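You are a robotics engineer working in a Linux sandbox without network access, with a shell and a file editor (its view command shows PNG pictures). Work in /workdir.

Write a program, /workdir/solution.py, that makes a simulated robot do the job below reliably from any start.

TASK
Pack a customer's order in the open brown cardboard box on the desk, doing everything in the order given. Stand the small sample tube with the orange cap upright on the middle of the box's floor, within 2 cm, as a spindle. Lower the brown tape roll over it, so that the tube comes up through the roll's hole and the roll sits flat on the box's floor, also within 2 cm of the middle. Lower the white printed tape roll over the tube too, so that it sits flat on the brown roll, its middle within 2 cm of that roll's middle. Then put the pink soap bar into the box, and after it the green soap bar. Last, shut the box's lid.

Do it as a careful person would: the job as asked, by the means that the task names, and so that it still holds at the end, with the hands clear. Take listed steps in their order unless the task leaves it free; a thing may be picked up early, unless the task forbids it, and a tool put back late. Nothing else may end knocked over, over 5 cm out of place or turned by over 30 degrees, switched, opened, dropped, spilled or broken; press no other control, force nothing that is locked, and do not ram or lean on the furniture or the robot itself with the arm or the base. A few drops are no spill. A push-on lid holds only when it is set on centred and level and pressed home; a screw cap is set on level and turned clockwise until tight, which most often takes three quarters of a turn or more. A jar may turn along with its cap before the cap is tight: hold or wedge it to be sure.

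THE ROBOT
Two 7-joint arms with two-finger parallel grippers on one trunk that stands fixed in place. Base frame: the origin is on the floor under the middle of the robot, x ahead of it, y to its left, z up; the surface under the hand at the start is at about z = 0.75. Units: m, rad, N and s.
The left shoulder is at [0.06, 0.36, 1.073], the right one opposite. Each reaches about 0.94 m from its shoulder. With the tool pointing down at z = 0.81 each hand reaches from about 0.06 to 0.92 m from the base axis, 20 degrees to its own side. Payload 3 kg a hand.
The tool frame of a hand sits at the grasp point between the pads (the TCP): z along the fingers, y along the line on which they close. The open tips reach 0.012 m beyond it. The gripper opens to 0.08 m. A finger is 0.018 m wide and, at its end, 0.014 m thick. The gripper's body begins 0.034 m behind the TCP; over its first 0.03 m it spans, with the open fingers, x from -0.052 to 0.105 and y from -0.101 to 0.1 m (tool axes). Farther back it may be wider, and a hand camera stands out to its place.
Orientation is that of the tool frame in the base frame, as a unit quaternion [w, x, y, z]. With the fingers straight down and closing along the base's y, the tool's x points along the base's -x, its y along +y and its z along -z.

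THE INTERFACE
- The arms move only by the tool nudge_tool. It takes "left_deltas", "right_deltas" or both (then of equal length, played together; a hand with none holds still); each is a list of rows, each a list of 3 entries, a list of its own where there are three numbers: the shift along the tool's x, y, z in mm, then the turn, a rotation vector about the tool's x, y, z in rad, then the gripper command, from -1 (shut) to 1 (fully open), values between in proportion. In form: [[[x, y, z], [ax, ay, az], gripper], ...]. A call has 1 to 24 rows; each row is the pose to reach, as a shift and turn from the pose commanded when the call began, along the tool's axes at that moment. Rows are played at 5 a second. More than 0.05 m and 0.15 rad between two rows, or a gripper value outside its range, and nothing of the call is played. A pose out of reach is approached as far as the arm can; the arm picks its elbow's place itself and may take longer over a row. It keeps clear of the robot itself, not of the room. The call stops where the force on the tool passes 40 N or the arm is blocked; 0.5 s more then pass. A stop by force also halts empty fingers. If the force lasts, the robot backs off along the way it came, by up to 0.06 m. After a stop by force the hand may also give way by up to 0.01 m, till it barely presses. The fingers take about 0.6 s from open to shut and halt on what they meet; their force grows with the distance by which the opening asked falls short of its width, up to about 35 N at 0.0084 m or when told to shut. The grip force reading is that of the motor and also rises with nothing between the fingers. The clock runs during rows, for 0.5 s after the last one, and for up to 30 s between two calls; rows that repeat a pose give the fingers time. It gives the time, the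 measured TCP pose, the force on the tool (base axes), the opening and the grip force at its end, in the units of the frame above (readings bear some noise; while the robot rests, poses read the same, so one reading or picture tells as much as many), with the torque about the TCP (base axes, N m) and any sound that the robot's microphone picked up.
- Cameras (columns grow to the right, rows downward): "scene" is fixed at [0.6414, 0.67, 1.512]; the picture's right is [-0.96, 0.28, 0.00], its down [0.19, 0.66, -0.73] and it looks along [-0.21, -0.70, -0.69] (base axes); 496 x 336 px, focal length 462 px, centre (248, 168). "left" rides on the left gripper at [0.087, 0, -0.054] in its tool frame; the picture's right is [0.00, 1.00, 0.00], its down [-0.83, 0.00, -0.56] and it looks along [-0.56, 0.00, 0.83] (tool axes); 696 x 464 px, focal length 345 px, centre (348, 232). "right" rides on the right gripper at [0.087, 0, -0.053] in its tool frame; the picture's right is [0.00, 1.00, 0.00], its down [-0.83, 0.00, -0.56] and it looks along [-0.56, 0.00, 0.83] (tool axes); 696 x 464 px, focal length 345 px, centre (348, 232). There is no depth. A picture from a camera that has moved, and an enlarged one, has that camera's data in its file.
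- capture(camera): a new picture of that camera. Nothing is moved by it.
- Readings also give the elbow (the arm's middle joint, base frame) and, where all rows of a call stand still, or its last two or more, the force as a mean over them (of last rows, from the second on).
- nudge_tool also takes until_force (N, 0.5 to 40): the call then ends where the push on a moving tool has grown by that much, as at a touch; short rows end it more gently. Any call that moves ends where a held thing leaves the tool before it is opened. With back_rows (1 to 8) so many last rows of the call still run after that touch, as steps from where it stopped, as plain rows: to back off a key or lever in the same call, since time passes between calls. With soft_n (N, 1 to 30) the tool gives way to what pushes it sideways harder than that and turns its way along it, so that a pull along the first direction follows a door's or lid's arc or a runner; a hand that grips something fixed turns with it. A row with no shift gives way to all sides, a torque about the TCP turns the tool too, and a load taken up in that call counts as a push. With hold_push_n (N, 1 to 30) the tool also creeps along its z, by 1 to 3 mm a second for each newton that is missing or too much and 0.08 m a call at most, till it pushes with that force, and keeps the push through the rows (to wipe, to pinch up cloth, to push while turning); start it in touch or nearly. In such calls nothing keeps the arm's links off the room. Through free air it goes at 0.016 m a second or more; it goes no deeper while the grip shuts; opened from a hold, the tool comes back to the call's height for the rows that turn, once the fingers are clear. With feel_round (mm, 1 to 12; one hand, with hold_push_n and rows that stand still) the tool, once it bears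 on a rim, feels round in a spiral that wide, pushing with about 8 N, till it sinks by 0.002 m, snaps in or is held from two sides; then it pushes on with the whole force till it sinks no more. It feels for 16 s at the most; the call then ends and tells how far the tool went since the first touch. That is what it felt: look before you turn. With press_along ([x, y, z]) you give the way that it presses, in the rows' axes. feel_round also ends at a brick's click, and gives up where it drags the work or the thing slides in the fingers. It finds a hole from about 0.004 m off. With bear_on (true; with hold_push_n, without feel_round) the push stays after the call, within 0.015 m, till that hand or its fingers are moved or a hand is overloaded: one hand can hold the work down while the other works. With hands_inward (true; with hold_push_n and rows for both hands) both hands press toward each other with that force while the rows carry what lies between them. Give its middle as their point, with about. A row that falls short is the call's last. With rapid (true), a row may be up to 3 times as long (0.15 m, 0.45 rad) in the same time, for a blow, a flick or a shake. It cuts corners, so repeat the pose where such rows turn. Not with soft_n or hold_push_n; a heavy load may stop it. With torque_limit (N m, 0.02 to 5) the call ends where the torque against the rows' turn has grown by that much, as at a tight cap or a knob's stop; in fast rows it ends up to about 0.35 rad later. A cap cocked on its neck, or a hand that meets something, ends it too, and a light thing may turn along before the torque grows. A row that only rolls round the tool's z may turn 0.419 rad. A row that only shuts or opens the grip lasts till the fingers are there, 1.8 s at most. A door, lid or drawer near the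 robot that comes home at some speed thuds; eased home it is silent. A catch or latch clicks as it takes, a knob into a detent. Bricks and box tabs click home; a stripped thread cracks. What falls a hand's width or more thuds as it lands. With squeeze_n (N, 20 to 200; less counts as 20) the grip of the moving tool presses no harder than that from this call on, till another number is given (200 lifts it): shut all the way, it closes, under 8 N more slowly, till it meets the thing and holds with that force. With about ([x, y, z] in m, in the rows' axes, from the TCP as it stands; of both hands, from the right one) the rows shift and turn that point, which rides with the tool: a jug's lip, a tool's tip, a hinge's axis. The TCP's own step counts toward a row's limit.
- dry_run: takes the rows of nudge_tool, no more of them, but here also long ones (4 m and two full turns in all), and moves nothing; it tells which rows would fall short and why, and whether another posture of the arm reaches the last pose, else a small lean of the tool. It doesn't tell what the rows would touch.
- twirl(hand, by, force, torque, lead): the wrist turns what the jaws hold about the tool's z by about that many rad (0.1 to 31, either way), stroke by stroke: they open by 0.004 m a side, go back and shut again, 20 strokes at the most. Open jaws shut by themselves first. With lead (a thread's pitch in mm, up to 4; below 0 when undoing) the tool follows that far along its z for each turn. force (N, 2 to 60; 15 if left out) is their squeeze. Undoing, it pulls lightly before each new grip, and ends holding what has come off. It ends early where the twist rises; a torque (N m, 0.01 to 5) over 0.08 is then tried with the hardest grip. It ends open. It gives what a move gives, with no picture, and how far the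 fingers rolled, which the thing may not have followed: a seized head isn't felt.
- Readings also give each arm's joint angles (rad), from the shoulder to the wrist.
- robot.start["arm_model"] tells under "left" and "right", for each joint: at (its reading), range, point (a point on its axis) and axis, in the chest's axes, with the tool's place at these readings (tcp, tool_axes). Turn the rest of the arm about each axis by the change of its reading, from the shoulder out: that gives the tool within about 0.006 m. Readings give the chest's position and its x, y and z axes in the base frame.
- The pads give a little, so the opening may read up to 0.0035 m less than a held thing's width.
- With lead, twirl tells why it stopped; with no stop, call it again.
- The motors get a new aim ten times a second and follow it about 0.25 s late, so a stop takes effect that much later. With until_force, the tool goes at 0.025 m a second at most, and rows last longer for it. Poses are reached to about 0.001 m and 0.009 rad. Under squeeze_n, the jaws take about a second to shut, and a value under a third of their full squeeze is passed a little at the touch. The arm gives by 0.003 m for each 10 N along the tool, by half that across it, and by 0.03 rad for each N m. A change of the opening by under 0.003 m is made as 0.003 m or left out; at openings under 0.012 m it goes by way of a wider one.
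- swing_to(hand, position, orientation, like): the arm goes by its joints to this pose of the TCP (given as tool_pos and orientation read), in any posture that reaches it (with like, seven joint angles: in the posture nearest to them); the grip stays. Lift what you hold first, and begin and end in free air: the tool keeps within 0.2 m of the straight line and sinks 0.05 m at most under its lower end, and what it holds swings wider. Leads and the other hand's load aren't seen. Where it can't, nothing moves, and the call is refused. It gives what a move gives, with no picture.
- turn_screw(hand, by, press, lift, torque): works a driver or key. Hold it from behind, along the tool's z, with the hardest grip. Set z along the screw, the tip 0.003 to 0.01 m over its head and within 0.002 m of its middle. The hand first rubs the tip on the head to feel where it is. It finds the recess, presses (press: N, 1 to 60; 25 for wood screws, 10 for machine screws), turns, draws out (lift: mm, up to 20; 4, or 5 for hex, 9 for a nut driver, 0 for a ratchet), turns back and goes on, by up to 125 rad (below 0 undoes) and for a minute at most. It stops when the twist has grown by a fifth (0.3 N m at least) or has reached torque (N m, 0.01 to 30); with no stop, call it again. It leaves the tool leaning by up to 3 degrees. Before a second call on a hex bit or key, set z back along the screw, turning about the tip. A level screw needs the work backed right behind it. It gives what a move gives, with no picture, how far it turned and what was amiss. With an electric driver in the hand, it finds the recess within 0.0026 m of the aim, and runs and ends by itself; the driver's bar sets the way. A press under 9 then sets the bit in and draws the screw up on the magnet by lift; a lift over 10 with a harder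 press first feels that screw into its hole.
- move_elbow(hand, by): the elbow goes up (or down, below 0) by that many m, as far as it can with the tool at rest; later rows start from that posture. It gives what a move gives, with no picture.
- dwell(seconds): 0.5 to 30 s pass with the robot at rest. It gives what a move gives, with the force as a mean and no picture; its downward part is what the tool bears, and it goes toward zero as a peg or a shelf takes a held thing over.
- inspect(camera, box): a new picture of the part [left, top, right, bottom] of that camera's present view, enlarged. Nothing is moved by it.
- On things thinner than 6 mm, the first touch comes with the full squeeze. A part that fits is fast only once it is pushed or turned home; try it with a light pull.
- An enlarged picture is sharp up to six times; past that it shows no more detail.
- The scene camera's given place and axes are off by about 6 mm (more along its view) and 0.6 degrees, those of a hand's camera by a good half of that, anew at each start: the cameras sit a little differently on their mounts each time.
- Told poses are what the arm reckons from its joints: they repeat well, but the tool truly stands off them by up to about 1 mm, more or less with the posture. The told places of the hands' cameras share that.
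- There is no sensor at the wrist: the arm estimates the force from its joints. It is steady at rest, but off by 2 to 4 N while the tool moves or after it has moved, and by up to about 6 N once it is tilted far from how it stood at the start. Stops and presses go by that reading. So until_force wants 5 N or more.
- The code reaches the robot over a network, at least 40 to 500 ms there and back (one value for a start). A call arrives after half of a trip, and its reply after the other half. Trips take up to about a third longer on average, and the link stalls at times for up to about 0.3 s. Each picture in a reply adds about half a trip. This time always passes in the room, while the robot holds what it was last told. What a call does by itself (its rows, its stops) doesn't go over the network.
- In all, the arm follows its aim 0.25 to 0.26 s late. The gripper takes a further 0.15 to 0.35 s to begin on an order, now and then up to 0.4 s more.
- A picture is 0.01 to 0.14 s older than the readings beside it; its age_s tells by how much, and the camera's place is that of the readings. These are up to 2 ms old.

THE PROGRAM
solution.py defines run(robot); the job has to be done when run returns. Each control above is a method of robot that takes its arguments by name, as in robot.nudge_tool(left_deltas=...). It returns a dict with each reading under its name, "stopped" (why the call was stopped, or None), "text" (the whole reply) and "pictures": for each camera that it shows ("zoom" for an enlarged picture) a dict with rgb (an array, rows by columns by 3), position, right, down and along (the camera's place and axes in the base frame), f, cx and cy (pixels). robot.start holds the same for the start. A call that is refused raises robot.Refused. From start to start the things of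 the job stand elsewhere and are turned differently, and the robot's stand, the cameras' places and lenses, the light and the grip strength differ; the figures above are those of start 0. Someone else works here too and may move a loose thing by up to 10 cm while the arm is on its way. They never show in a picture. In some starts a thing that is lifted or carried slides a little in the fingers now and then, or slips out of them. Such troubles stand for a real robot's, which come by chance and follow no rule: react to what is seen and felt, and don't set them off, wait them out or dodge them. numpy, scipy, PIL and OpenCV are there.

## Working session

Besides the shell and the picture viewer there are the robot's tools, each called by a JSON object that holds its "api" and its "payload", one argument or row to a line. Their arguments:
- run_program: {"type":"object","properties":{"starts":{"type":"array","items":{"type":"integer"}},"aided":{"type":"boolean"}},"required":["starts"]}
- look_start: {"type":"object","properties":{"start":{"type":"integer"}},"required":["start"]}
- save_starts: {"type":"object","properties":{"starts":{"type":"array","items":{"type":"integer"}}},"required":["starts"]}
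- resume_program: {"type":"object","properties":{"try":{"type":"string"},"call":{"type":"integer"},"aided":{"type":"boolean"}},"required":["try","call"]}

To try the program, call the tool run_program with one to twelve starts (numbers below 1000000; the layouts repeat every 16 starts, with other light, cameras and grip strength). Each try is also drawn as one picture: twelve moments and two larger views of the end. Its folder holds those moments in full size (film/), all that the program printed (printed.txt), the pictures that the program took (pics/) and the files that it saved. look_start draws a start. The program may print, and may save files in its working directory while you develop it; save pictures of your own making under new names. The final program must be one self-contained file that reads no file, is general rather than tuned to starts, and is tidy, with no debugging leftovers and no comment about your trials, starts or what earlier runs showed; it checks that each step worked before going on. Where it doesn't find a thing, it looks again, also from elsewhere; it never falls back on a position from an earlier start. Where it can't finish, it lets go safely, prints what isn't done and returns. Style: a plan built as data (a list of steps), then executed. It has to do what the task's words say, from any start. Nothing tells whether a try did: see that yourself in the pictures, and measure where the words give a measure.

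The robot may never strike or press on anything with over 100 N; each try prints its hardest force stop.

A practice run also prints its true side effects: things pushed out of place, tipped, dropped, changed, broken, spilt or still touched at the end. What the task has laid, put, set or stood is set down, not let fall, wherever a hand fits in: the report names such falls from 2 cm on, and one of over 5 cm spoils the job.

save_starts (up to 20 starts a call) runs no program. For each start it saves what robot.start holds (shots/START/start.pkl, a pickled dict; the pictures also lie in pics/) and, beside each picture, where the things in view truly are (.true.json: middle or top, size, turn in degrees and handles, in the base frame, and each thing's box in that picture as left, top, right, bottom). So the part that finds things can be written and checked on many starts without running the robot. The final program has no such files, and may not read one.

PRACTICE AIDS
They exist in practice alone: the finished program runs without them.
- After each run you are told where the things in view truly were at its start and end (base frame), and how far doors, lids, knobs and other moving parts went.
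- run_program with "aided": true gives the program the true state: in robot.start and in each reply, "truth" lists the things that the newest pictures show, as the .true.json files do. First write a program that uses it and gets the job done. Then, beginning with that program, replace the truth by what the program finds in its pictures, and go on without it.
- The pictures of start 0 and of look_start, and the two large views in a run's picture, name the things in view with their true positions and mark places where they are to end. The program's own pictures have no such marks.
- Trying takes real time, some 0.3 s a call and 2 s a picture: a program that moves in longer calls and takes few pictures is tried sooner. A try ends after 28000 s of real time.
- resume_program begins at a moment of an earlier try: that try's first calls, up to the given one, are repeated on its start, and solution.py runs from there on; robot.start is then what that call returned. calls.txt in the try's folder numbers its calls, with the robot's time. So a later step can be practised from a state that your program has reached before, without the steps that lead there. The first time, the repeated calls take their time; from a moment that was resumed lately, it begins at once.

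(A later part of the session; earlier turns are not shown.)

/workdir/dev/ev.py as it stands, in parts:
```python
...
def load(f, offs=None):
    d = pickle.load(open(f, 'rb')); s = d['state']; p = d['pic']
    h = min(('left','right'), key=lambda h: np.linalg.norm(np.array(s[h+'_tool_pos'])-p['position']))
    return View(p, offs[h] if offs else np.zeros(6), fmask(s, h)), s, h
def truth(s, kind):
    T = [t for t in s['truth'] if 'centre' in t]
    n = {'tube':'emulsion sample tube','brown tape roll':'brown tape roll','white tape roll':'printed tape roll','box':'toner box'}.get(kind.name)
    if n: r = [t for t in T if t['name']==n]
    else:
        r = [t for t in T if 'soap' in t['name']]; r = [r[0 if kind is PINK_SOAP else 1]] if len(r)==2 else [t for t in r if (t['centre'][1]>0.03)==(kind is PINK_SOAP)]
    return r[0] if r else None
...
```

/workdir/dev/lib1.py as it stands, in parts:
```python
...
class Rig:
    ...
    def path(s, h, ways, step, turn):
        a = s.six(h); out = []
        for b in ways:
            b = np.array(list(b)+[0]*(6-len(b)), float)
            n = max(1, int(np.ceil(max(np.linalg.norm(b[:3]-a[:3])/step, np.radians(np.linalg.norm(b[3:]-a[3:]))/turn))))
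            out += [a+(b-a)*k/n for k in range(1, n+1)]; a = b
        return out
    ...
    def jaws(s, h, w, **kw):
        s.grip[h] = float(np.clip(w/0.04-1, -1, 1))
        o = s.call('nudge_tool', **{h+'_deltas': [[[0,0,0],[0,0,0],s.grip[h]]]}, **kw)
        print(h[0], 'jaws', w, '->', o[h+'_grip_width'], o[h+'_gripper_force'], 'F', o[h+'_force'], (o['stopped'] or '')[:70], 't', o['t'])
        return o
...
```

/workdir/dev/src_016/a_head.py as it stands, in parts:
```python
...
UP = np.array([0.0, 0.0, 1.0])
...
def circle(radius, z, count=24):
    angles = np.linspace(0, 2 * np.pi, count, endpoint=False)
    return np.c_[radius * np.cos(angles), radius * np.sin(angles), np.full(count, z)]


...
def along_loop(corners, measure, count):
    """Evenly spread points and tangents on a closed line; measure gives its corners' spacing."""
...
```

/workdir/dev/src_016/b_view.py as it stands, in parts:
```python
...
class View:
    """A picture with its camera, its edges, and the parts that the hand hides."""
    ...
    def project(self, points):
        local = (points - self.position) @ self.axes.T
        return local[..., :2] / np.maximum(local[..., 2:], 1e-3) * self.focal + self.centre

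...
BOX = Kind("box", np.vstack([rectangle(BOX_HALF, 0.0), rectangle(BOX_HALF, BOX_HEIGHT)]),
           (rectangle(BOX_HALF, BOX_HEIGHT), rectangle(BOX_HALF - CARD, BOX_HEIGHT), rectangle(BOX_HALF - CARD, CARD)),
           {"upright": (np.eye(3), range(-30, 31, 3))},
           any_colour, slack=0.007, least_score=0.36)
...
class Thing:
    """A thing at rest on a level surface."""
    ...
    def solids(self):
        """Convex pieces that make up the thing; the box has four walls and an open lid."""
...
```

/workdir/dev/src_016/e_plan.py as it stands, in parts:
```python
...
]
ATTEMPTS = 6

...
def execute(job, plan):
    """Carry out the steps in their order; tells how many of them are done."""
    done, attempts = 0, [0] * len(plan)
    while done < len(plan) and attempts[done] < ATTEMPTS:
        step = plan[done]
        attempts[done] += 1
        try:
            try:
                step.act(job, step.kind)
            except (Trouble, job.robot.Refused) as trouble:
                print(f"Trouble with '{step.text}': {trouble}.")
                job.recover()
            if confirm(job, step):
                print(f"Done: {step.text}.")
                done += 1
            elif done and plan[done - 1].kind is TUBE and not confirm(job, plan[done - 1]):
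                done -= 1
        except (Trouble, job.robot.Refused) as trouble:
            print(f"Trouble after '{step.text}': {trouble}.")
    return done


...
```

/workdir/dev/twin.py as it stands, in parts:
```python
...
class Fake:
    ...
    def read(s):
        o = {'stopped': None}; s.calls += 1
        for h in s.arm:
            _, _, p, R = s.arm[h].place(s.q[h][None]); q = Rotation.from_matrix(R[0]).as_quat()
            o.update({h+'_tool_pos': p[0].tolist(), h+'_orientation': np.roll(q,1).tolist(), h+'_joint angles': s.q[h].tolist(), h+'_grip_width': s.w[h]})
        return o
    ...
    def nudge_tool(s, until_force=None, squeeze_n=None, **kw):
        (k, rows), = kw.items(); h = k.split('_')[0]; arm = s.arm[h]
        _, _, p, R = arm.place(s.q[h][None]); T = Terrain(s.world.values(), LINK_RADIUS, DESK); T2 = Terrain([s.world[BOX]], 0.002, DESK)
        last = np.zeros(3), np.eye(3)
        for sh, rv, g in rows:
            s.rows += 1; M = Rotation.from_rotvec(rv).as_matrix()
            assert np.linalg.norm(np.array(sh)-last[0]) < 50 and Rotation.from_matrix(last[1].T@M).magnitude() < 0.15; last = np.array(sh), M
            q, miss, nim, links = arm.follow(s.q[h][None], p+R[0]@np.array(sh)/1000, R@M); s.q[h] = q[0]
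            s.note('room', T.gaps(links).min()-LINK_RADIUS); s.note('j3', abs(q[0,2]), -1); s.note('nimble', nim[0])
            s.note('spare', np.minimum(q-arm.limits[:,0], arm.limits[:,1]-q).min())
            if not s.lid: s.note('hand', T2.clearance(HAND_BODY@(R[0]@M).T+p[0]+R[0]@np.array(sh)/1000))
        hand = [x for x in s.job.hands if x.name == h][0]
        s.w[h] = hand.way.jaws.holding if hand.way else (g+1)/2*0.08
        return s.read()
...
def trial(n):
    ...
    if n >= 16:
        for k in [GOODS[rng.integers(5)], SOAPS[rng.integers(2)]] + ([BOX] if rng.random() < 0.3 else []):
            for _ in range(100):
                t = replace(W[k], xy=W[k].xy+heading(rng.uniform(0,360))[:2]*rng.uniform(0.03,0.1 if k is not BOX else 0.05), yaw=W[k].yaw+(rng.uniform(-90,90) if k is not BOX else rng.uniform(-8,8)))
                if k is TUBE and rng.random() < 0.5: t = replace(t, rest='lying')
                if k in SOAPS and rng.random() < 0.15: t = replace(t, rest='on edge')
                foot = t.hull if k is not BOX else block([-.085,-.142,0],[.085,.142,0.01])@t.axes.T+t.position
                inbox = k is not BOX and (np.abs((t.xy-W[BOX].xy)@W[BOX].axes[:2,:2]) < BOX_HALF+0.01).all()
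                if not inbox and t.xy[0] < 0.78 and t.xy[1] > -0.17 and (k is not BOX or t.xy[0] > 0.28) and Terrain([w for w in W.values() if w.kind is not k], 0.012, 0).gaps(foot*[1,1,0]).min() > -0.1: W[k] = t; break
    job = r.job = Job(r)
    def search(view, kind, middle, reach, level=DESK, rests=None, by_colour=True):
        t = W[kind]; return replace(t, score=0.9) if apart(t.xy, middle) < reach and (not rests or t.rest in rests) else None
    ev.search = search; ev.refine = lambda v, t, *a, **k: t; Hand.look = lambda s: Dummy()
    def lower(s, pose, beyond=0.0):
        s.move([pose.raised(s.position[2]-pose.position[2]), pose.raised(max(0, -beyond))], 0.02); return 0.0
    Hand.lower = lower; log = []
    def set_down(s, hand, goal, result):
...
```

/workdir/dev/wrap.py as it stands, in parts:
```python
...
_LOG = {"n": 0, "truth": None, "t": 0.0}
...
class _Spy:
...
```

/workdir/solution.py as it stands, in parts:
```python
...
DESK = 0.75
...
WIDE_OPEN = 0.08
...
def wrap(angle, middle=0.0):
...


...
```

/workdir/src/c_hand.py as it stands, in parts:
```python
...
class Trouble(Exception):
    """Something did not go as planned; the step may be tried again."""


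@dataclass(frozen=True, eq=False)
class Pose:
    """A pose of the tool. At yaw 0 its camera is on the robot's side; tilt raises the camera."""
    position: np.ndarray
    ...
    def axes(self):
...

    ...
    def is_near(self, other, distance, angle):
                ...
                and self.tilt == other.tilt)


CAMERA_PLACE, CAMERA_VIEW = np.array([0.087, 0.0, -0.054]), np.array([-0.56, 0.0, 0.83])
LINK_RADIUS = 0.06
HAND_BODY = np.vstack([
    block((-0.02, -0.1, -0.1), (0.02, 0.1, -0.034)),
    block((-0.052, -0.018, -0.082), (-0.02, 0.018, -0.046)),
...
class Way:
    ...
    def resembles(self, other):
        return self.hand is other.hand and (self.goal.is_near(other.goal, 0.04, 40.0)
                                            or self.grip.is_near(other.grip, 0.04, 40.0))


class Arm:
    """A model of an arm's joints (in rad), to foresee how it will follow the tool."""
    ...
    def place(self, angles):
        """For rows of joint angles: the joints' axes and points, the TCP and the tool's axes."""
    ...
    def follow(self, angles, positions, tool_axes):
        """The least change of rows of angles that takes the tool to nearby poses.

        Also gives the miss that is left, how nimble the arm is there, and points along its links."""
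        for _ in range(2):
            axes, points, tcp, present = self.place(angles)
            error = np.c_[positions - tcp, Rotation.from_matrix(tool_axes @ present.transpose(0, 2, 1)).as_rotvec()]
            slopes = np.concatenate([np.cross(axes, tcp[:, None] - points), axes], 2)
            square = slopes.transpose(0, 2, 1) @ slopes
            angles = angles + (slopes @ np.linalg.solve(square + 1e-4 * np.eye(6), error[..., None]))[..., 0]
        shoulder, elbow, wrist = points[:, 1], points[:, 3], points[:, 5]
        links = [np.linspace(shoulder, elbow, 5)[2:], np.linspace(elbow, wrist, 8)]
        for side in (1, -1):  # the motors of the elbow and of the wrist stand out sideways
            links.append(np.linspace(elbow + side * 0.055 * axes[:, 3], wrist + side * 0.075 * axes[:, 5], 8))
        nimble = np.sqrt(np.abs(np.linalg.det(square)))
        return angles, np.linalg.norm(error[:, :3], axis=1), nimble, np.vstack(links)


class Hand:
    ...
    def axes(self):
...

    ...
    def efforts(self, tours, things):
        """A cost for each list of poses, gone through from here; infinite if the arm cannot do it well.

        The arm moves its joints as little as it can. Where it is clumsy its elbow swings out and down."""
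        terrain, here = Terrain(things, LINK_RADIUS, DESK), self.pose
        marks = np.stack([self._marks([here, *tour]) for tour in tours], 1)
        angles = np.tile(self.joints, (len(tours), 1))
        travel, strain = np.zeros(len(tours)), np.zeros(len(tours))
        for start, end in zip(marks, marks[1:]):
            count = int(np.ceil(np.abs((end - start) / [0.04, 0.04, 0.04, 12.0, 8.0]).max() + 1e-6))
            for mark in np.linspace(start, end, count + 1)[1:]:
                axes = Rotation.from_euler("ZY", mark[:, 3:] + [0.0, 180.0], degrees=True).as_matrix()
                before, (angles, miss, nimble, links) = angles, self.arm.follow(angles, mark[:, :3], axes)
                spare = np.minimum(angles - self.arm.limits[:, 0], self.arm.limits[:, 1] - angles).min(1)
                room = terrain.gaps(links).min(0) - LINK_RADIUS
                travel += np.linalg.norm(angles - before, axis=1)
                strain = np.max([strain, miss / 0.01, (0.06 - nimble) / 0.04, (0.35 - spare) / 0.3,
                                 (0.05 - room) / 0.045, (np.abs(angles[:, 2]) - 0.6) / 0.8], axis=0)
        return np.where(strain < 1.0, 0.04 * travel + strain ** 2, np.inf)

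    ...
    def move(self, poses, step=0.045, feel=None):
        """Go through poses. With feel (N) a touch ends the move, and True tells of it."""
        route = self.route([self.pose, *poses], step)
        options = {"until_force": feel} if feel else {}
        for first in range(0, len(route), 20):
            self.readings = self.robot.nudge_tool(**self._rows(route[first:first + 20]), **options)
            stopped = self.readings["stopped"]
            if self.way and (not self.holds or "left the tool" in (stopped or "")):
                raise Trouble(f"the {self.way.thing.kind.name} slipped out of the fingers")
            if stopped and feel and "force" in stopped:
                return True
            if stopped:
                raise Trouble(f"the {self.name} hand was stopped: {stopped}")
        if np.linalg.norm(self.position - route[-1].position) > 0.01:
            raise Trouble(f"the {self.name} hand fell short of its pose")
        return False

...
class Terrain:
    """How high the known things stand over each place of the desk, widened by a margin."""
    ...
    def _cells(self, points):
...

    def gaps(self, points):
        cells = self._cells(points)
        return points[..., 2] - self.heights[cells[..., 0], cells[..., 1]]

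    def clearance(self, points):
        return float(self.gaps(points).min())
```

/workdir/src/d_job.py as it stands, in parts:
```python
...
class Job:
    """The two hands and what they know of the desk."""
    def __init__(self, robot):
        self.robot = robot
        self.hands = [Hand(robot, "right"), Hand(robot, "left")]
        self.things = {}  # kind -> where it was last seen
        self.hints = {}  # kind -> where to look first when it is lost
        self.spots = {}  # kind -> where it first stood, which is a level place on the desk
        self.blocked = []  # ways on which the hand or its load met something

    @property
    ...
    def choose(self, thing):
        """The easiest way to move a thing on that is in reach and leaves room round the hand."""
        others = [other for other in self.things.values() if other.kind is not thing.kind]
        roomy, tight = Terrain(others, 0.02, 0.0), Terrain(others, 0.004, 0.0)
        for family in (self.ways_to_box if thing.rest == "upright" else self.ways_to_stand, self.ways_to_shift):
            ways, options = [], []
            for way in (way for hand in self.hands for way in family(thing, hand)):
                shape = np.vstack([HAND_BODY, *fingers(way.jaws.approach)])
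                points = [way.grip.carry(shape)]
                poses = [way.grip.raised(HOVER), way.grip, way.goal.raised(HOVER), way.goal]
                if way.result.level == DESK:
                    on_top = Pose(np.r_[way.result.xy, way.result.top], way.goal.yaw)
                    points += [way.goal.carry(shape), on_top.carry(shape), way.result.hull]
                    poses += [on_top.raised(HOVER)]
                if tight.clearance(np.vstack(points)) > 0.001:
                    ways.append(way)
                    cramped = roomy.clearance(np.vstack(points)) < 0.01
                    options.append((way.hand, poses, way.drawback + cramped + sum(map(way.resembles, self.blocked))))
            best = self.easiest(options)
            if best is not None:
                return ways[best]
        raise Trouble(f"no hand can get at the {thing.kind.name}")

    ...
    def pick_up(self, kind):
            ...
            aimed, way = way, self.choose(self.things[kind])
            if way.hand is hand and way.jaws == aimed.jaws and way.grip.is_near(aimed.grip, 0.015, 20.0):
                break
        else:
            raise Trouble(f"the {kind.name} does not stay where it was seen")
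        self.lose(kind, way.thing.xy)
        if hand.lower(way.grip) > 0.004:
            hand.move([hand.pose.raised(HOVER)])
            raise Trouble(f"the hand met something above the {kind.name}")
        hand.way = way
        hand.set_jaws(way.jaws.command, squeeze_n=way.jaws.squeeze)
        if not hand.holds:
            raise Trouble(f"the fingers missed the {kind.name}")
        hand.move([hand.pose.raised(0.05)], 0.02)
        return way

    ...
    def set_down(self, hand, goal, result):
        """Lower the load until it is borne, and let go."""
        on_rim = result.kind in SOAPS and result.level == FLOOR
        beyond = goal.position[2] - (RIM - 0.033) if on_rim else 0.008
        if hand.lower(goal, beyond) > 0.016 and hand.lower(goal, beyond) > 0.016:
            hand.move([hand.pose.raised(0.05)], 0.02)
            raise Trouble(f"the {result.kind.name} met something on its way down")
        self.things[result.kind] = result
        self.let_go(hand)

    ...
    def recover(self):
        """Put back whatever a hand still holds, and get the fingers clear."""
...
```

```bash
cd /workdir; python3 - <<'E'
def sub(f, a, b):
    s=open(f).read(); assert s.count(a)==1, (f, a, s.count(a)); open(f,'w').write(s.replace(a,b))
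sub('src/c_hand.py', '''    """Something did not go as planned; the step may be tried again."""
''', '''    """Something did not go as planned; the step may be tried again."""


class Blocked(Trouble):
    """The arm or its load met something; the next try should take another way."""
''')
sub('src/c_hand.py', """        return self.hand is other.hand and (self.goal.is_near(other.goal, 0.04, 40.0)
                                            or self.grip.is_near(other.grip, 0.04, 40.0))
""", """        alike = self.goal.is_near(other.goal, 0.04, 40.0) or self.grip.is_near(other.grip, 0.04, 40.0)
        return alike and self.hand is other.hand and self.thing.kind is other.thing.kind
""")
sub('src/c_hand.py', 'raise Trouble(f"the {self.name} hand was stopped', 'raise Blocked(f"the {self.name} hand was stopped')
sub('src/c_hand.py', 'raise Trouble(f"the {self.name} hand fell short', 'raise Blocked(f"the {self.name} hand fell short')
sub('src/d_job.py', 'raise Trouble(f"the hand met something above', 'raise Blocked(f"the hand met something above')
sub('src/d_job.py', 'raise Trouble(f"the {result.kind.name} met something', 'raise Blocked(f"the {result.kind.name} met something')
sub('src/d_job.py', """        self.blocked = []  # ways on which the hand or its load met something
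""", """        self.chosen = None  # the way that was last chosen to move a thing
        self.blocked = []  # ways on which the arm or its load met something
""")
sub('src/d_job.py', """                return ways[best]
""", """                self.chosen = ways[best]
                return self.chosen
""")
sub('src/e_plan.py', """                job.recover()
            if confirm""", """                if isinstance(trouble, Blocked) and job.chosen:
                    job.blocked.append(job.chosen)
                job.recover()
            if confirm""")
sub('src/e_plan.py', "ATTEMPTS = 6", "ATTEMPTS = 8")
E
cat > dev/inject.py <<'E'

# ================================================================ development: drop things on purpose
_rng = None; _left = list(_DROP)
_getattr = _Spy.__getattr__
_init = Job.__init__
def _init2(self, robot): _init(self, robot); _LOG["job"] = self
Job.__init__ = _init2
def _getattr2(self, name):
    call = _getattr(self, name)
    def call2(**kw):
        global _rng
        if _rng is None: _rng = np.random.default_rng(int(self.start["pictures"]["scene"]["rgb"].sum()))
        if name == "nudge_tool" and "until_force" not in kw:
            h = "left" if "left_deltas" in kw else "right"; hand = [x for x in _LOG["job"].hands if x.name == h][0]; rows = kw[h + "_deltas"]
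            if hand.way and hand.way.thing.kind.name in _left and hand.way.result.level > DESK and len(rows) > 5:
                _left.remove(hand.way.thing.kind.name)
                i = min(len(rows) - 1, int(_rng.uniform(*_SHARE) * len(rows))); g = 2 * hand.way.jaws.approach / WIDE_OPEN - 1
                rows = rows + [rows[-1]] * 3
                kw[h + "_deltas"] = (rows[:i] + [[r[0], r[1], g] for r in rows[i:i + 4]])[:24]
                print(f"Dropping the {hand.way.thing.kind.name} at row {i} of {len(rows) - 3}")
        return call(**kw)
    return call2
_Spy.__getattr__ = _getattr2
PLAN = PLAN[:_STEPS]
E
cat > build.sh <<'E'
#!/bin/bash
cd /workdir; cat src/*.py > solution.py
[ "$1" = dev ] && cat dev/wrap.py >> solution.py
[ -n "$2" ] && { echo "$2"; cat dev/inject.py; } >> solution.py
python3 -m pyflakes solution.py 2>/dev/null | head; python3 -c "import ast;ast.parse(open('solution.py').read())"; wc -l solution.py
E
./build.sh dev; (timeout 570 python3 dev/twin.py 0-8 > /tmp/t1.txt 2>&1 &) ; timeout 570 python3 dev/twin.py 8-16 > /tmp/t2.txt 2>&1; sleep 20; cat /tmp/t1.txt /tmp/t2.txt
```

```text
1296 solution.py
Still running in the background as job /tmp/bash_jobs.1000/cfcf9c17e8fa (pid 4968).
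```

```bash
cd /workdir; cat /tmp/bash_jobs.1000/cfcf9c17e8fa/rc; cat /tmp/t1.txt /tmp/t2.txt; ps aux | grep twin | head; uptime
```

```text
0
0 done 6 tL15/15 bL15/15 wL15/15 pL-15/75 pL0/0 gL-15/75 gL20/20 gL20/20 gL20/20 gL0/0 {'room': (0.004, 119), 'j3': (0.725, 61), 'nimble': (0.025, 119), 'spare': (0.171, 67), 'hand': (-0.006, 119)} el 2 sw 0 rows 768 cpu 35 Trouble with 'put the green soap bar into the box': the green soap bar does not stay upright.
1 done 6 tL15/15 bL15/15 wL15/15 pL-15/75 pL0/0 gL-15/75 gL0/0 gL0/0 gL0/0 gL0/0 gL0/0 gL0/0 {'room': (0.004, 142), 'j3': (0.925, 60), 'nimble': (0.025, 142), 'spare': (0.171, 66), 'hand': (-0.006, 142)} el 5 sw 0 rows 859 cpu 40 Trouble with 'put the green soap bar into the box': the green soap bar does not stay upright.
2 done 6 tL15/15 bL15/15 wL15/15 pL-15/75 pL0/0 gL-15/75 gL0/0 {'room': (0.024, 86), 'j3': (0.876, 96), 'nimble': (0.02, 89), 'spare': (0.17, 67), 'hand': (-0.006, 86)} el 5 sw 0 rows 699 cpu 14
3 done 6 tL15/15 bL15/15 wL15/15 pL-15/75 pL0/0 gL-15/75 gR0/0 {'room': (0.038, 64), 'j3': (1.382, 89), 'nimble': (0.012, 89), 'spare': (-0.029, 89), 'hand': (-0.006, 90)} el 3 sw 0 rows 751 cpu 15
4 done 6 tL15/15 bL15/15 wL15/15 pL-15/75 pL0/0 gL42/-48 gL0/0 {'room': (0.004, 91), 'j3': (1.121, 101), 'nimble': (0.031, 101), 'spare': (-0.083, 90), 'hand': (-0.006, 91)} el 3 sw 0 rows 781 cpu 18
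5 done 6 tL15/15 bL15/15 wL15/15 pL-15/75 pL0/0 gL-15/75 gL0/0 {'room': (0.024, 93), 'j3': (0.808, 98), 'nimble': (0.035, 98), 'spare': (-0.093, 92), 'hand': (-0.006, 93)} el 6 sw 0 rows 761 cpu 15
6 done 6 tL15/15 bL15/15 wL15/15 pL42/-48 pL0/0 gL-15/75 gL40/40 gL20/20 gL20/20 gL20/20 gL20/20 gL20/20 gL20/20 gL20/20 gL20/20 gL20/20 gL20/20 gL20/20 gL0/0 gL0/0 gL0/0 gL20/20 gL20/20 gL0/0 {'room': (0.011, 266), 'j3': (0.829, 53), 'nimble': (0.024, 266), 'spare': (0.157, 206), 'hand': (-0.006, 61)} el 5 sw 0 rows 1392 cpu 100 Trouble with 'put the green soap bar into the box': the green soap bar does not stay upright.
7 done 6 tL15/15 bL15/15 wL15/15 pL-15/75 pL0/0 gR-15/75 gR0/0 {'room': (0.018, 90), 'j3': (0.94, 61), 'nimble': (0.035, 95), 'spare': (-0.095, 89), 'hand': (-0.006, 62)} el 5 sw 0 rows 755 cpu 16
8 done 6 tL15/15 bL15/15 wL15/15 pL-15/75 pL0/0 gL-15/75 gL20/20 gL20/20 gL20/20 gL0/0 gL0/0 gL0/0 gL0/0 gL0/0 gL0/0 gR0/0 {'room': (0.004, 187), 'j3': (0.807, 195), 'nimble': (0.023, 190), 'spare': (0.171, 68), 'hand': (-0.006, 187)} el 7 sw 0 rows 1067 cpu 65 Trouble with 'put the green soap bar into the box': the green soap bar does not stay upright.
9 done 6 tL15/15 bL15/15 wL15/15 pL42/-48 pL0/0 gL-15/75 gL20/20 gL20/20 gR0/0 {'room': (0.011, 108), 'j3': (0.783, 111), 'nimble': (0.025, 111), 'spare': (0.098, 62), 'hand': (-0.006, 63)} el 4 sw 0 rows 761 cpu 23
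10 done 6 tL15/15 bL15/15 wL15/15 pL-15/75 pL0/0 gL-15/75 gL0/0 {'room': (0.011, 90), 'j3': (0.773, 63), 'nimble': (0.023, 90), 'spare': (0.167, 69), 'hand': (-0.006, 64)} el 6 sw 0 rows 707 cpu 16
11 done 4 tL15/15 bL15/15 wL15/15 pL42/-48 pL0/0 gL-15/75 gL20/20 gL20/20 gL20/20 gL0/0 gL0/0 gL0/0 gL0/0 gL0/0 gL0/0 gL0/0 gL0/0 gL0/0 gL0/0 gL0/0 gL0/0 gL0/0 gL0/0 gL0/0 gL0/0 gL0/0 gL0/0 gL0/0 gL0/0 gL0/0 gL0/0 gL0/0 gL0/0 gL0/0 gL0/0 gL0/0 gL0/0 {'room': (0.032, 63), 'j3': (0.65, 80), 'nimble': (0.053, 61), 'spare': (0.168, 68), 'hand': (-0.006, 63)} el 3 sw 0 rows 1583 cpu 179 Trouble with 'put the green soap bar into the box': the green soap bar does not stay upright.
12 done 6 tL15/15 bL15/15 wL15/15 pL-15/75 pL0/0 gL-15/75 gL0/0 gL0/0 gL0/0 gL20/20 gL20/20 gL20/20 gL20/20 gR0/0 {'room': (0.004, 165), 'j3': (0.985, 61), 'nimble': (0.023, 168), 'spare': (0.166, 67), 'hand': (-0.006, 62)} el 7 sw 0 rows 1008 cpu 54 Trouble with 'put the green soap bar into the box': the green soap bar does not stay upright.
13 done 4 tL15/15 bL15/15 wL15/15 pL-15/75 pL0/0 gL-15/75 gL20/20 gL20/20 gL20/20 gL0/0 gL0/0 gL0/0 gL0/0 gL0/0 gL0/0 gL0/0 gL0/0 gL0/0 gL0/0 gL0/0 gL0/0 gL0/0 gL0/0 gL0/0 gL0/0 gL0/0 gL0/0 gL0/0 gL0/0 gL0/0 gL0/0 gL0/0 gL0/0 gL0/0 gL0/0 gL0/0 gL0/0 {'room': (0.046, 24), 'j3': (0.95, 60), 'nimble': (0.063, 35), 'spare': (0.166, 66), 'hand': (-0.006, 61)} el 2 sw 0 rows 1607 cpu 188 Trouble with 'put the green soap bar into the box': the green soap bar does not stay upright.
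agent     5015  0.0  0.0   4320  2668 ?        S    06:56   0:00 grep twin
 06:56:51 up  8:23,  0 users,  load average: 0.00, 0.28, 0.53
```

```bash
cd /workdir; cat > /tmp/a.py <<'E'
import sys; sys.path.insert(0,'/workdir/dev')
from ev import *
import json
ims=[]
for run, n, files in (('016_start51', 3, ['01_33s','06_174s']), ('016_start50', 2, None)):
    st = pickle.load(open(f'/workdir/shots/{n}/start.pkl','rb'))
    print({h: np.round(st['arm_model'][h]['axis'][5],2).tolist() for h in ('left','right')}, st['arm_model']['right']['range'])
for n in (2, 6, 9, 12):
    st = pickle.load(open(f'/workdir/shots/{n}/start.pkl','rb'))
    v = View(st['pictures']['scene']); im = cv2.resize(st['pictures']['scene']['rgb'][...,::-1], None, fx=1.3, fy=1.3)
    for h in ('left','right'):
        arm = Arm(st['arm_model'][h], st['chest position']); ax, pt, tcp, R = arm.place(np.array(st[h+'_joint angles'])[None])
        for s, c in ((0,(255,0,0)), (-0.13,(0,0,255)), (0.13,(0,255,0))):
            p = pt[0,5]+s*ax[0,5]; q = v.project(p)*1.3; cv2.circle(im, (int(q[0]), int(q[1])), 6, c, -1)
    ims.append(im)
cv2.imwrite('/tmp/z.png', np.vstack([np.hstack(ims[:2]), np.hstack(ims[2:])]))
E
python3 /tmp/a.py
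```

```text
{'left': [0.14, 0.99, 0.0], 'right': [-0.29, 0.96, -0.0]} [[-2.86234, 2.86234], [-1.72788, 1.72788], [-2.86234, 2.86234], [0.10472, 3.03687], [-2.86234, 2.86234], [-0.57596, 3.12414], [-3.64774, 2.07694]]
{'left': [0.22, 0.98, 0.0], 'right': [-0.16, 0.99, 0.0]} [[-2.86234, 2.86234], [-1.72788, 1.72788], [-2.86234, 2.86234], [0.10472, 3.03687], [-2.86234, 2.86234], [-0.57596, 3.12414], [-3.64774, 2.07694]]
```

View /tmp/z.png

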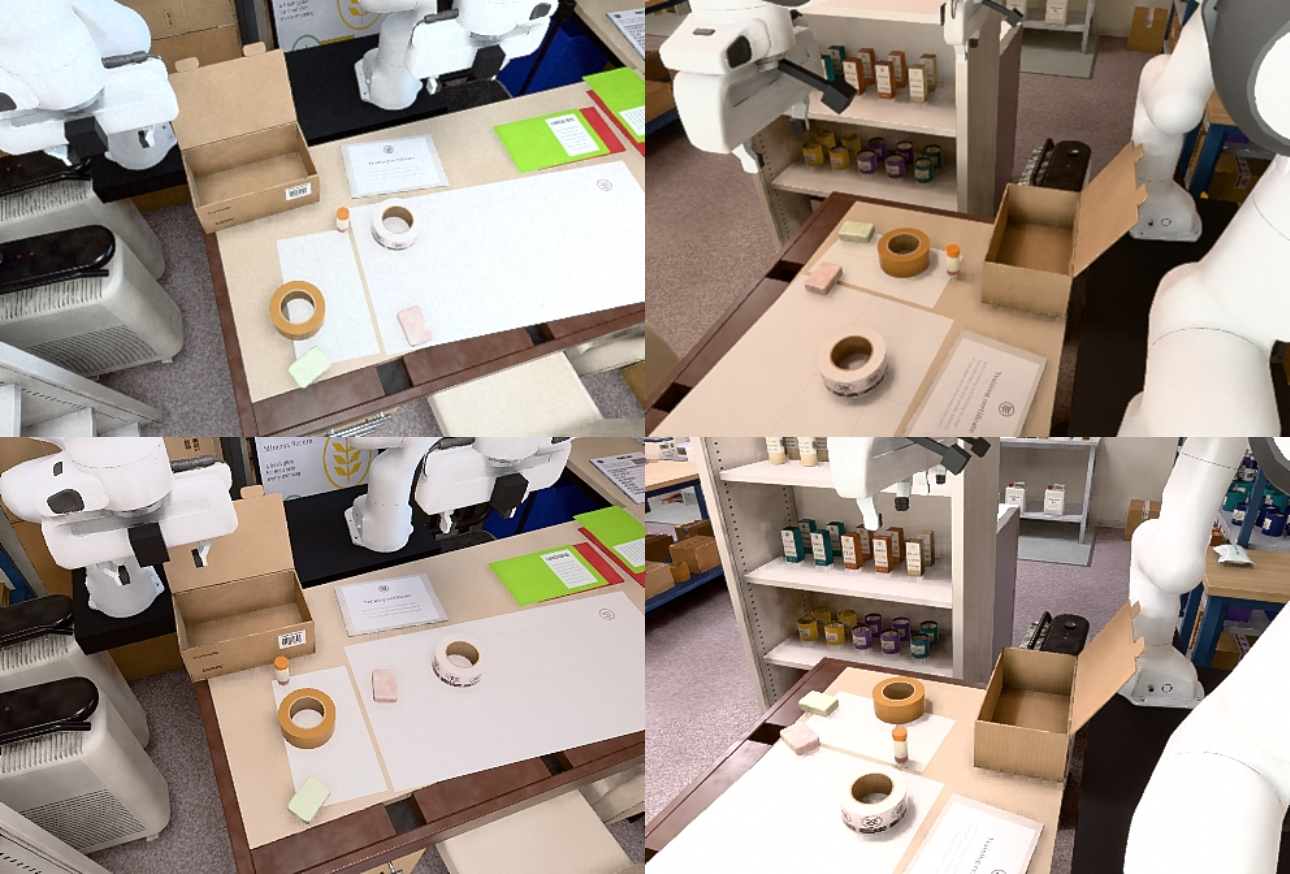

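```bash
cd /workdir; python3 - <<'E'
def sub(f, a, b):
    s=open(f).read(); assert s.count(a)==1, (f, a, s.count(a)); open(f,'w').write(s.replace(a,b))
sub('src/c_hand.py', """        links = [np.linspace(shoulder, elbow, 5)[2:], np.linspace(elbow, wrist, 8)]
        for side in (1, -1):  # the motors of the elbow and of the wrist stand out sideways
            links.append(np.linspace(elbow + side * 0.055 * axes[:, 3], wrist + side * 0.075 * axes[:, 5], 8))
        nimble = np.sqrt(np.abs(np.linalg.det(square)))
        return angles, np.linalg.norm(error[:, :3], axis=1), nimble, np.vstack(links)
""", """        links = np.vstack([np.linspace(shoulder, elbow, 5)[2:], np.linspace(elbow, wrist, 8),
                           elbow + np.multiply.outer([-0.055, 0.055], axes[:, 3]),
                           np.linspace((elbow + wrist) / 2, wrist - WRIST_BULGE * axes[:, 5], 5)])
        return angles, np.linalg.norm(error[:, :3], axis=1), np.sqrt(np.abs(np.linalg.det(square))), links
""")
sub('src/c_hand.py', "LINK_RADIUS = 0.06\n", "LINK_RADIUS = 0.06\nWRIST_BULGE = 0.075  # by how much the forearm stands out to one side of the wrist\n")
sub('src/c_hand.py', "terrain, here = Terrain(things, LINK_RADIUS, DESK), self.pose", "obstacles, here = Obstacles(things), self.pose")
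sub('src/c_hand.py', "room = terrain.gaps(links).min(0) - LINK_RADIUS", "room = obstacles.distances(links).min(0) - LINK_RADIUS")
sub('src/c_hand.py', """    def gaps(self, points):
        cells = self._cells(points)
        return points[..., 2] - self.heights[cells[..., 0], cells[..., 1]]

    def clearance(self, points):
        return float(self.gaps(points).min())
""", """    def clearance(self, points):
        cells = self._cells(points)
        return float((points[:, 2] - self.heights[cells[:, 0], cells[:, 1]]).min())


class Obstacles:
    \"\"\"The desk and points on the known things, to keep the arm's links away from.\"\"\"

    def __init__(self, things):
        points = [np.zeros((0, 3))]
        for thing in things:
            if thing.kind is BOX:
                edges = np.vstack([along_loop(solid, solid, 30)[0] for solid in thing.solids()])
                points += [edges - down * UP for down in (0.0, 0.04, 0.08)]
            else:
                points.append(thing.hull)
        self.tree = cKDTree(np.vstack(points))

    def distances(self, points):
        return np.minimum(self.tree.query(points, distance_upper_bound=2 * LINK_RADIUS)[0], points[..., 2] - DESK)
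""")
sub('dev/twin.py', "T = Terrain(s.world.values(), LINK_RADIUS, DESK);", "T = Obstacles(s.world.values());")
sub('dev/twin.py', "T.gaps(links).min()", "T.distances(links).min()")
sub('dev/twin.py', "0.012, 0).gaps(foot*[1,1,0]).min()", "0.012, 0).clearance(foot*[1,1,0])")
E
cat > dev/room.py <<'E'
import sys; sys.path.insert(0,'/workdir/dev')
from ev import *
import json
for d in sorted(glob.glob('/workdir/runs/'+sys.argv[1])):
    if not os.path.exists(d+'/arm.pkl'): continue
    n = int(d.split('start')[1]) % 16; st = pickle.load(open(f'/workdir/shots/{n}/start.pkl','rb'))
    T = json.load(open(glob.glob(f'/workdir/shots/{n}/**/*scene*.true.json', recursive=True)[0])); T = T if isinstance(T, list) else T.get('things', T)
    t = truth({'truth': T}, BOX); O = Obstacles([Thing(BOX,'upright',np.array(t['centre'][:2]), t['yaw']-90)])
    A = pickle.load(open(d+'/arm.pkl','rb')); out = []
    for h in ('left','right'):
        arm = Arm(st['arm_model'][h], st['chest position']); q = np.array([a[h+'_joint angles'] for a in A]); _,_,p,R = arm.place(q)
        links = arm.follow(q, p, R)[3]; D = O.distances(links) - LINK_RADIUS
        m = D.min(0); 
        for lo, hi in ((0, len(A)-8), (len(A)-8, len(A))):
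            i = lo+m[lo:hi].argmin()
            if m[i] < 0.06: out.append(f"{h[0]} t={A[i]['t']:.0f} room={m[i]:.3f} pt{D[:,i].argmin()} tcp={np.round(p[i],2).tolist()}")
    print(d[-11:], ' | '.join(out))
E
python3 dev/room.py '01[456]_*'
```

```text
014_start36 l t=325 room=0.034 pt6 tcp=[0.53, 0.17, 0.82] | l t=826 room=0.055 pt14 tcp=[0.43, -0.14, 0.87] | r t=289 room=0.038 pt10 tcp=[0.58, 0.05, 0.77]
014_start37 l t=325 room=0.016 pt17 tcp=[0.35, -0.04, 0.83] | r t=416 room=0.032 pt0 tcp=[0.51, 0.33, 0.81]
014_start38 l t=108 room=0.052 pt17 tcp=[0.29, -0.1, 0.8]
014_start39 l t=271 room=0.035 pt17 tcp=[0.34, 0.04, 0.83] | r t=311 room=0.059 pt10 tcp=[0.59, -0.02, 0.77]
014_start40 l t=278 room=0.020 pt17 tcp=[0.3, -0.0, 0.83]
014_start41 l t=231 room=0.023 pt17 tcp=[0.33, -0.0, 0.83] | r t=379 room=-0.024 pt12 tcp=[0.72, -0.06, 0.8] | r t=404 room=-0.027 pt12 tcp=[0.72, -0.06, 0.8]
014_start42 l t=126 room=0.050 pt17 tcp=[0.29, -0.1, 0.8]
014_start43 l t=372 room=0.035 pt17 tcp=[0.31, -0.19, 0.83] | r t=259 room=0.031 pt0 tcp=[0.66, -0.07, 0.77]
015_start36 l t=252 room=0.029 pt17 tcp=[0.36, -0.04, 0.83]
015_start38 l t=308 room=0.021 pt17 tcp=[0.3, -0.0, 0.83]
015_start41 l t=266 room=-0.007 pt17 tcp=[0.55, 0.14, 0.82]
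016_start44 l t=281 room=0.028 pt17 tcp=[0.3, 0.0, 0.83]
016_start45 l t=338 room=0.024 pt17 tcp=[0.3, 0.0, 0.83]
016_start46 l t=353 room=0.029 pt17 tcp=[0.3, 0.0, 0.83]
016_start47 l t=262 room=0.013 pt17 tcp=[0.64, -0.07, 0.82]
016_start48 l t=366 room=0.020 pt17 tcp=[0.3, 0.0, 0.83]
016_start49 l t=324 room=0.025 pt17 tcp=[0.3, -0.0, 0.83]
016_start50 l t=280 room=0.030 pt17 tcp=[0.3, -0.0, 0.83]
016_start51 l t=433 room=-0.021 pt17 tcp=[0.62, 0.06, 0.81]
016_start52 l t=337 room=0.025 pt17 tcp=[0.36, -0.04, 0.83]
016_start53 l t=270 room=0.026 pt17 tcp=[0.35, -0.04, 0.83]
016_start54 l t=312 room=0.023 pt17 tcp=[0.3, 0.0, 0.83]
016_start55 l t=186 room=0.013 pt17 tcp=[0.57, 0.07, 0.81]
```

```bash
cd /workdir; ./build.sh dev; (timeout 500 python3 dev/twin.py 0-8 > /tmp/t1.txt 2>&1 &) ; timeout 500 python3 dev/twin.py 8-16 > /tmp/t2.txt 2>&1; sleep 25; cat /tmp/t1.txt /tmp/t2.txt
```

```text
1310 solution.py
0 done 6 tL15/15 bL15/15 wL15/15 pL-15/75 pL0/0 gL-15/75 gL0/0 {'room': (0.023, 87), 'j3': (0.725, 61), 'nimble': (0.025, 87), 'spare': (0.171, 67), 'hand': (-0.006, 87)} el 2 sw 0 rows 655 cpu 7
1 done 6 tL15/15 bL15/15 wL15/15 pL-15/75 pL0/0 gL-15/75 gL0/0 {'room': (0.027, 86), 'j3': (0.925, 60), 'nimble': (0.025, 86), 'spare': (0.171, 66), 'hand': (-0.006, 86)} el 3 sw 0 rows 641 cpu 6
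2 done 6 tL15/15 bL15/15 wL15/15 pL-15/75 pL0/0 gL-15/75 gL0/0 {'room': (0.04, 86), 'j3': (0.876, 96), 'nimble': (0.02, 89), 'spare': (0.17, 67), 'hand': (-0.006, 86)} el 5 sw 0 rows 699 cpu 6
3 done 6 tL15/15 bL15/15 wL15/15 pL-15/75 pL0/0 gL-15/75 gR0/0 {'room': (0.044, 64), 'j3': (0.924, 63), 'nimble': (0.036, 99), 'spare': (0.074, 69), 'hand': (-0.006, 88)} el 2 sw 0 rows 694 cpu 7
4 done 6 tL15/15 bL15/15 wL15/15 pL-15/75 pL0/0 gL42/-48 gL0/0 {'room': (0.025, 87), 'j3': (0.769, 61), 'nimble': (0.043, 86), 'spare': (0.111, 67), 'hand': (-0.006, 87)} el 2 sw 0 rows 681 cpu 6
5 done 6 tL15/15 bL15/15 wL15/15 pL-15/75 pL0/0 gL-15/75 gL0/0 {'room': (0.021, 91), 'j3': (0.768, 63), 'nimble': (0.042, 91), 'spare': (0.124, 69), 'hand': (-0.006, 64)} el 4 sw 0 rows 694 cpu 7
6 done 6 tL15/15 bL15/15 wL15/15 pL42/-48 pL0/0 gL-15/75 gL0/0 {'room': (0.021, 84), 'j3': (0.829, 53), 'nimble': (0.026, 84), 'spare': (0.198, 60), 'hand': (-0.006, 61)} el 1 sw 0 rows 668 cpu 7
7 done 6 tL15/15 bL15/15 wL15/15 pL-15/75 pL0/0 gR-15/75 gR0/0 {'room': (0.044, 62), 'j3': (0.94, 61), 'nimble': (0.041, 89), 'spare': (0.044, 67), 'hand': (-0.006, 62)} el 3 sw 0 rows 715 cpu 7
8 done 6 tL15/15 bL15/15 wL15/15 pL-15/75 pL0/0 gL-15/75 gL0/0 {'room': (0.024, 88), 'j3': (0.764, 62), 'nimble': (0.025, 88), 'spare': (0.171, 68), 'hand': (-0.006, 63)} el 2 sw 0 rows 696 cpu 7
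9 done 6 tL15/15 bL15/15 wL15/15 pL42/-48 pL0/0 gL-15/75 gL0/0 {'room': (0.017, 88), 'j3': (0.734, 103), 'nimble': (0.031, 88), 'spare': (0.098, 62), 'hand': (-0.006, 63)} el 2 sw 0 rows 668 cpu 6
10 done 6 tL15/15 bL15/15 wL15/15 pL-15/75 pL0/0 gL-15/75 gL0/0 {'room': (0.025, 84), 'j3': (0.581, 60), 'nimble': (0.025, 84), 'spare': (0.415, 84), 'hand': (-0.006, 61)} el 1 sw 0 rows 636 cpu 7
11 done 6 tL15/15 bL15/15 wL15/15 pL42/-48 pL0/0 gL-15/75 gL0/0 {'room': (0.022, 87), 'j3': (0.753, 80), 'nimble': (0.026, 87), 'spare': (0.168, 68), 'hand': (-0.006, 63)} el 3 sw 0 rows 658 cpu 6
12 done 6 tL15/15 bL15/15 wL15/15 pL-15/75 pL0/0 gL-15/75 gL0/0 {'room': (0.026, 87), 'j3': (0.985, 61), 'nimble': (0.025, 87), 'spare': (0.166, 67), 'hand': (-0.006, 87)} el 2 sw 0 rows 689 cpu 7
13 done 6 tL15/15 bL15/15 wL15/15 pL-15/75 pL0/0 gL-15/75 gL0/0 {'room': (0.027, 86), 'j3': (0.95, 60), 'nimble': (0.025, 86), 'spare': (0.166, 66), 'hand': (-0.006, 61)} el 2 sw 0 rows 689 cpu 7
14 done 6 tL15/15 bL15/15 wL15/15 pL-15/75 pL0/0 gL-15/75 gL0/0 {'room': (0.023, 80), 'j3': (0.636, 95), 'nimble': (0.026, 80), 'spare': (0.396, 79), 'hand': (-0.006, 58)} el 1 sw 0 rows 596 cpu 7
15 done 6 tL15/15 bL15/15 wL15/15 pL42/-48 pL0/0 gL42/-48 gR0/0 {'room': (0.049, 24), 'j3': (0.86, 61), 'nimble': (0.024, 89), 'spare': (0.169, 67), 'hand': (-0.006, 89)} el 6 sw 0 rows 674 cpu 6
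```

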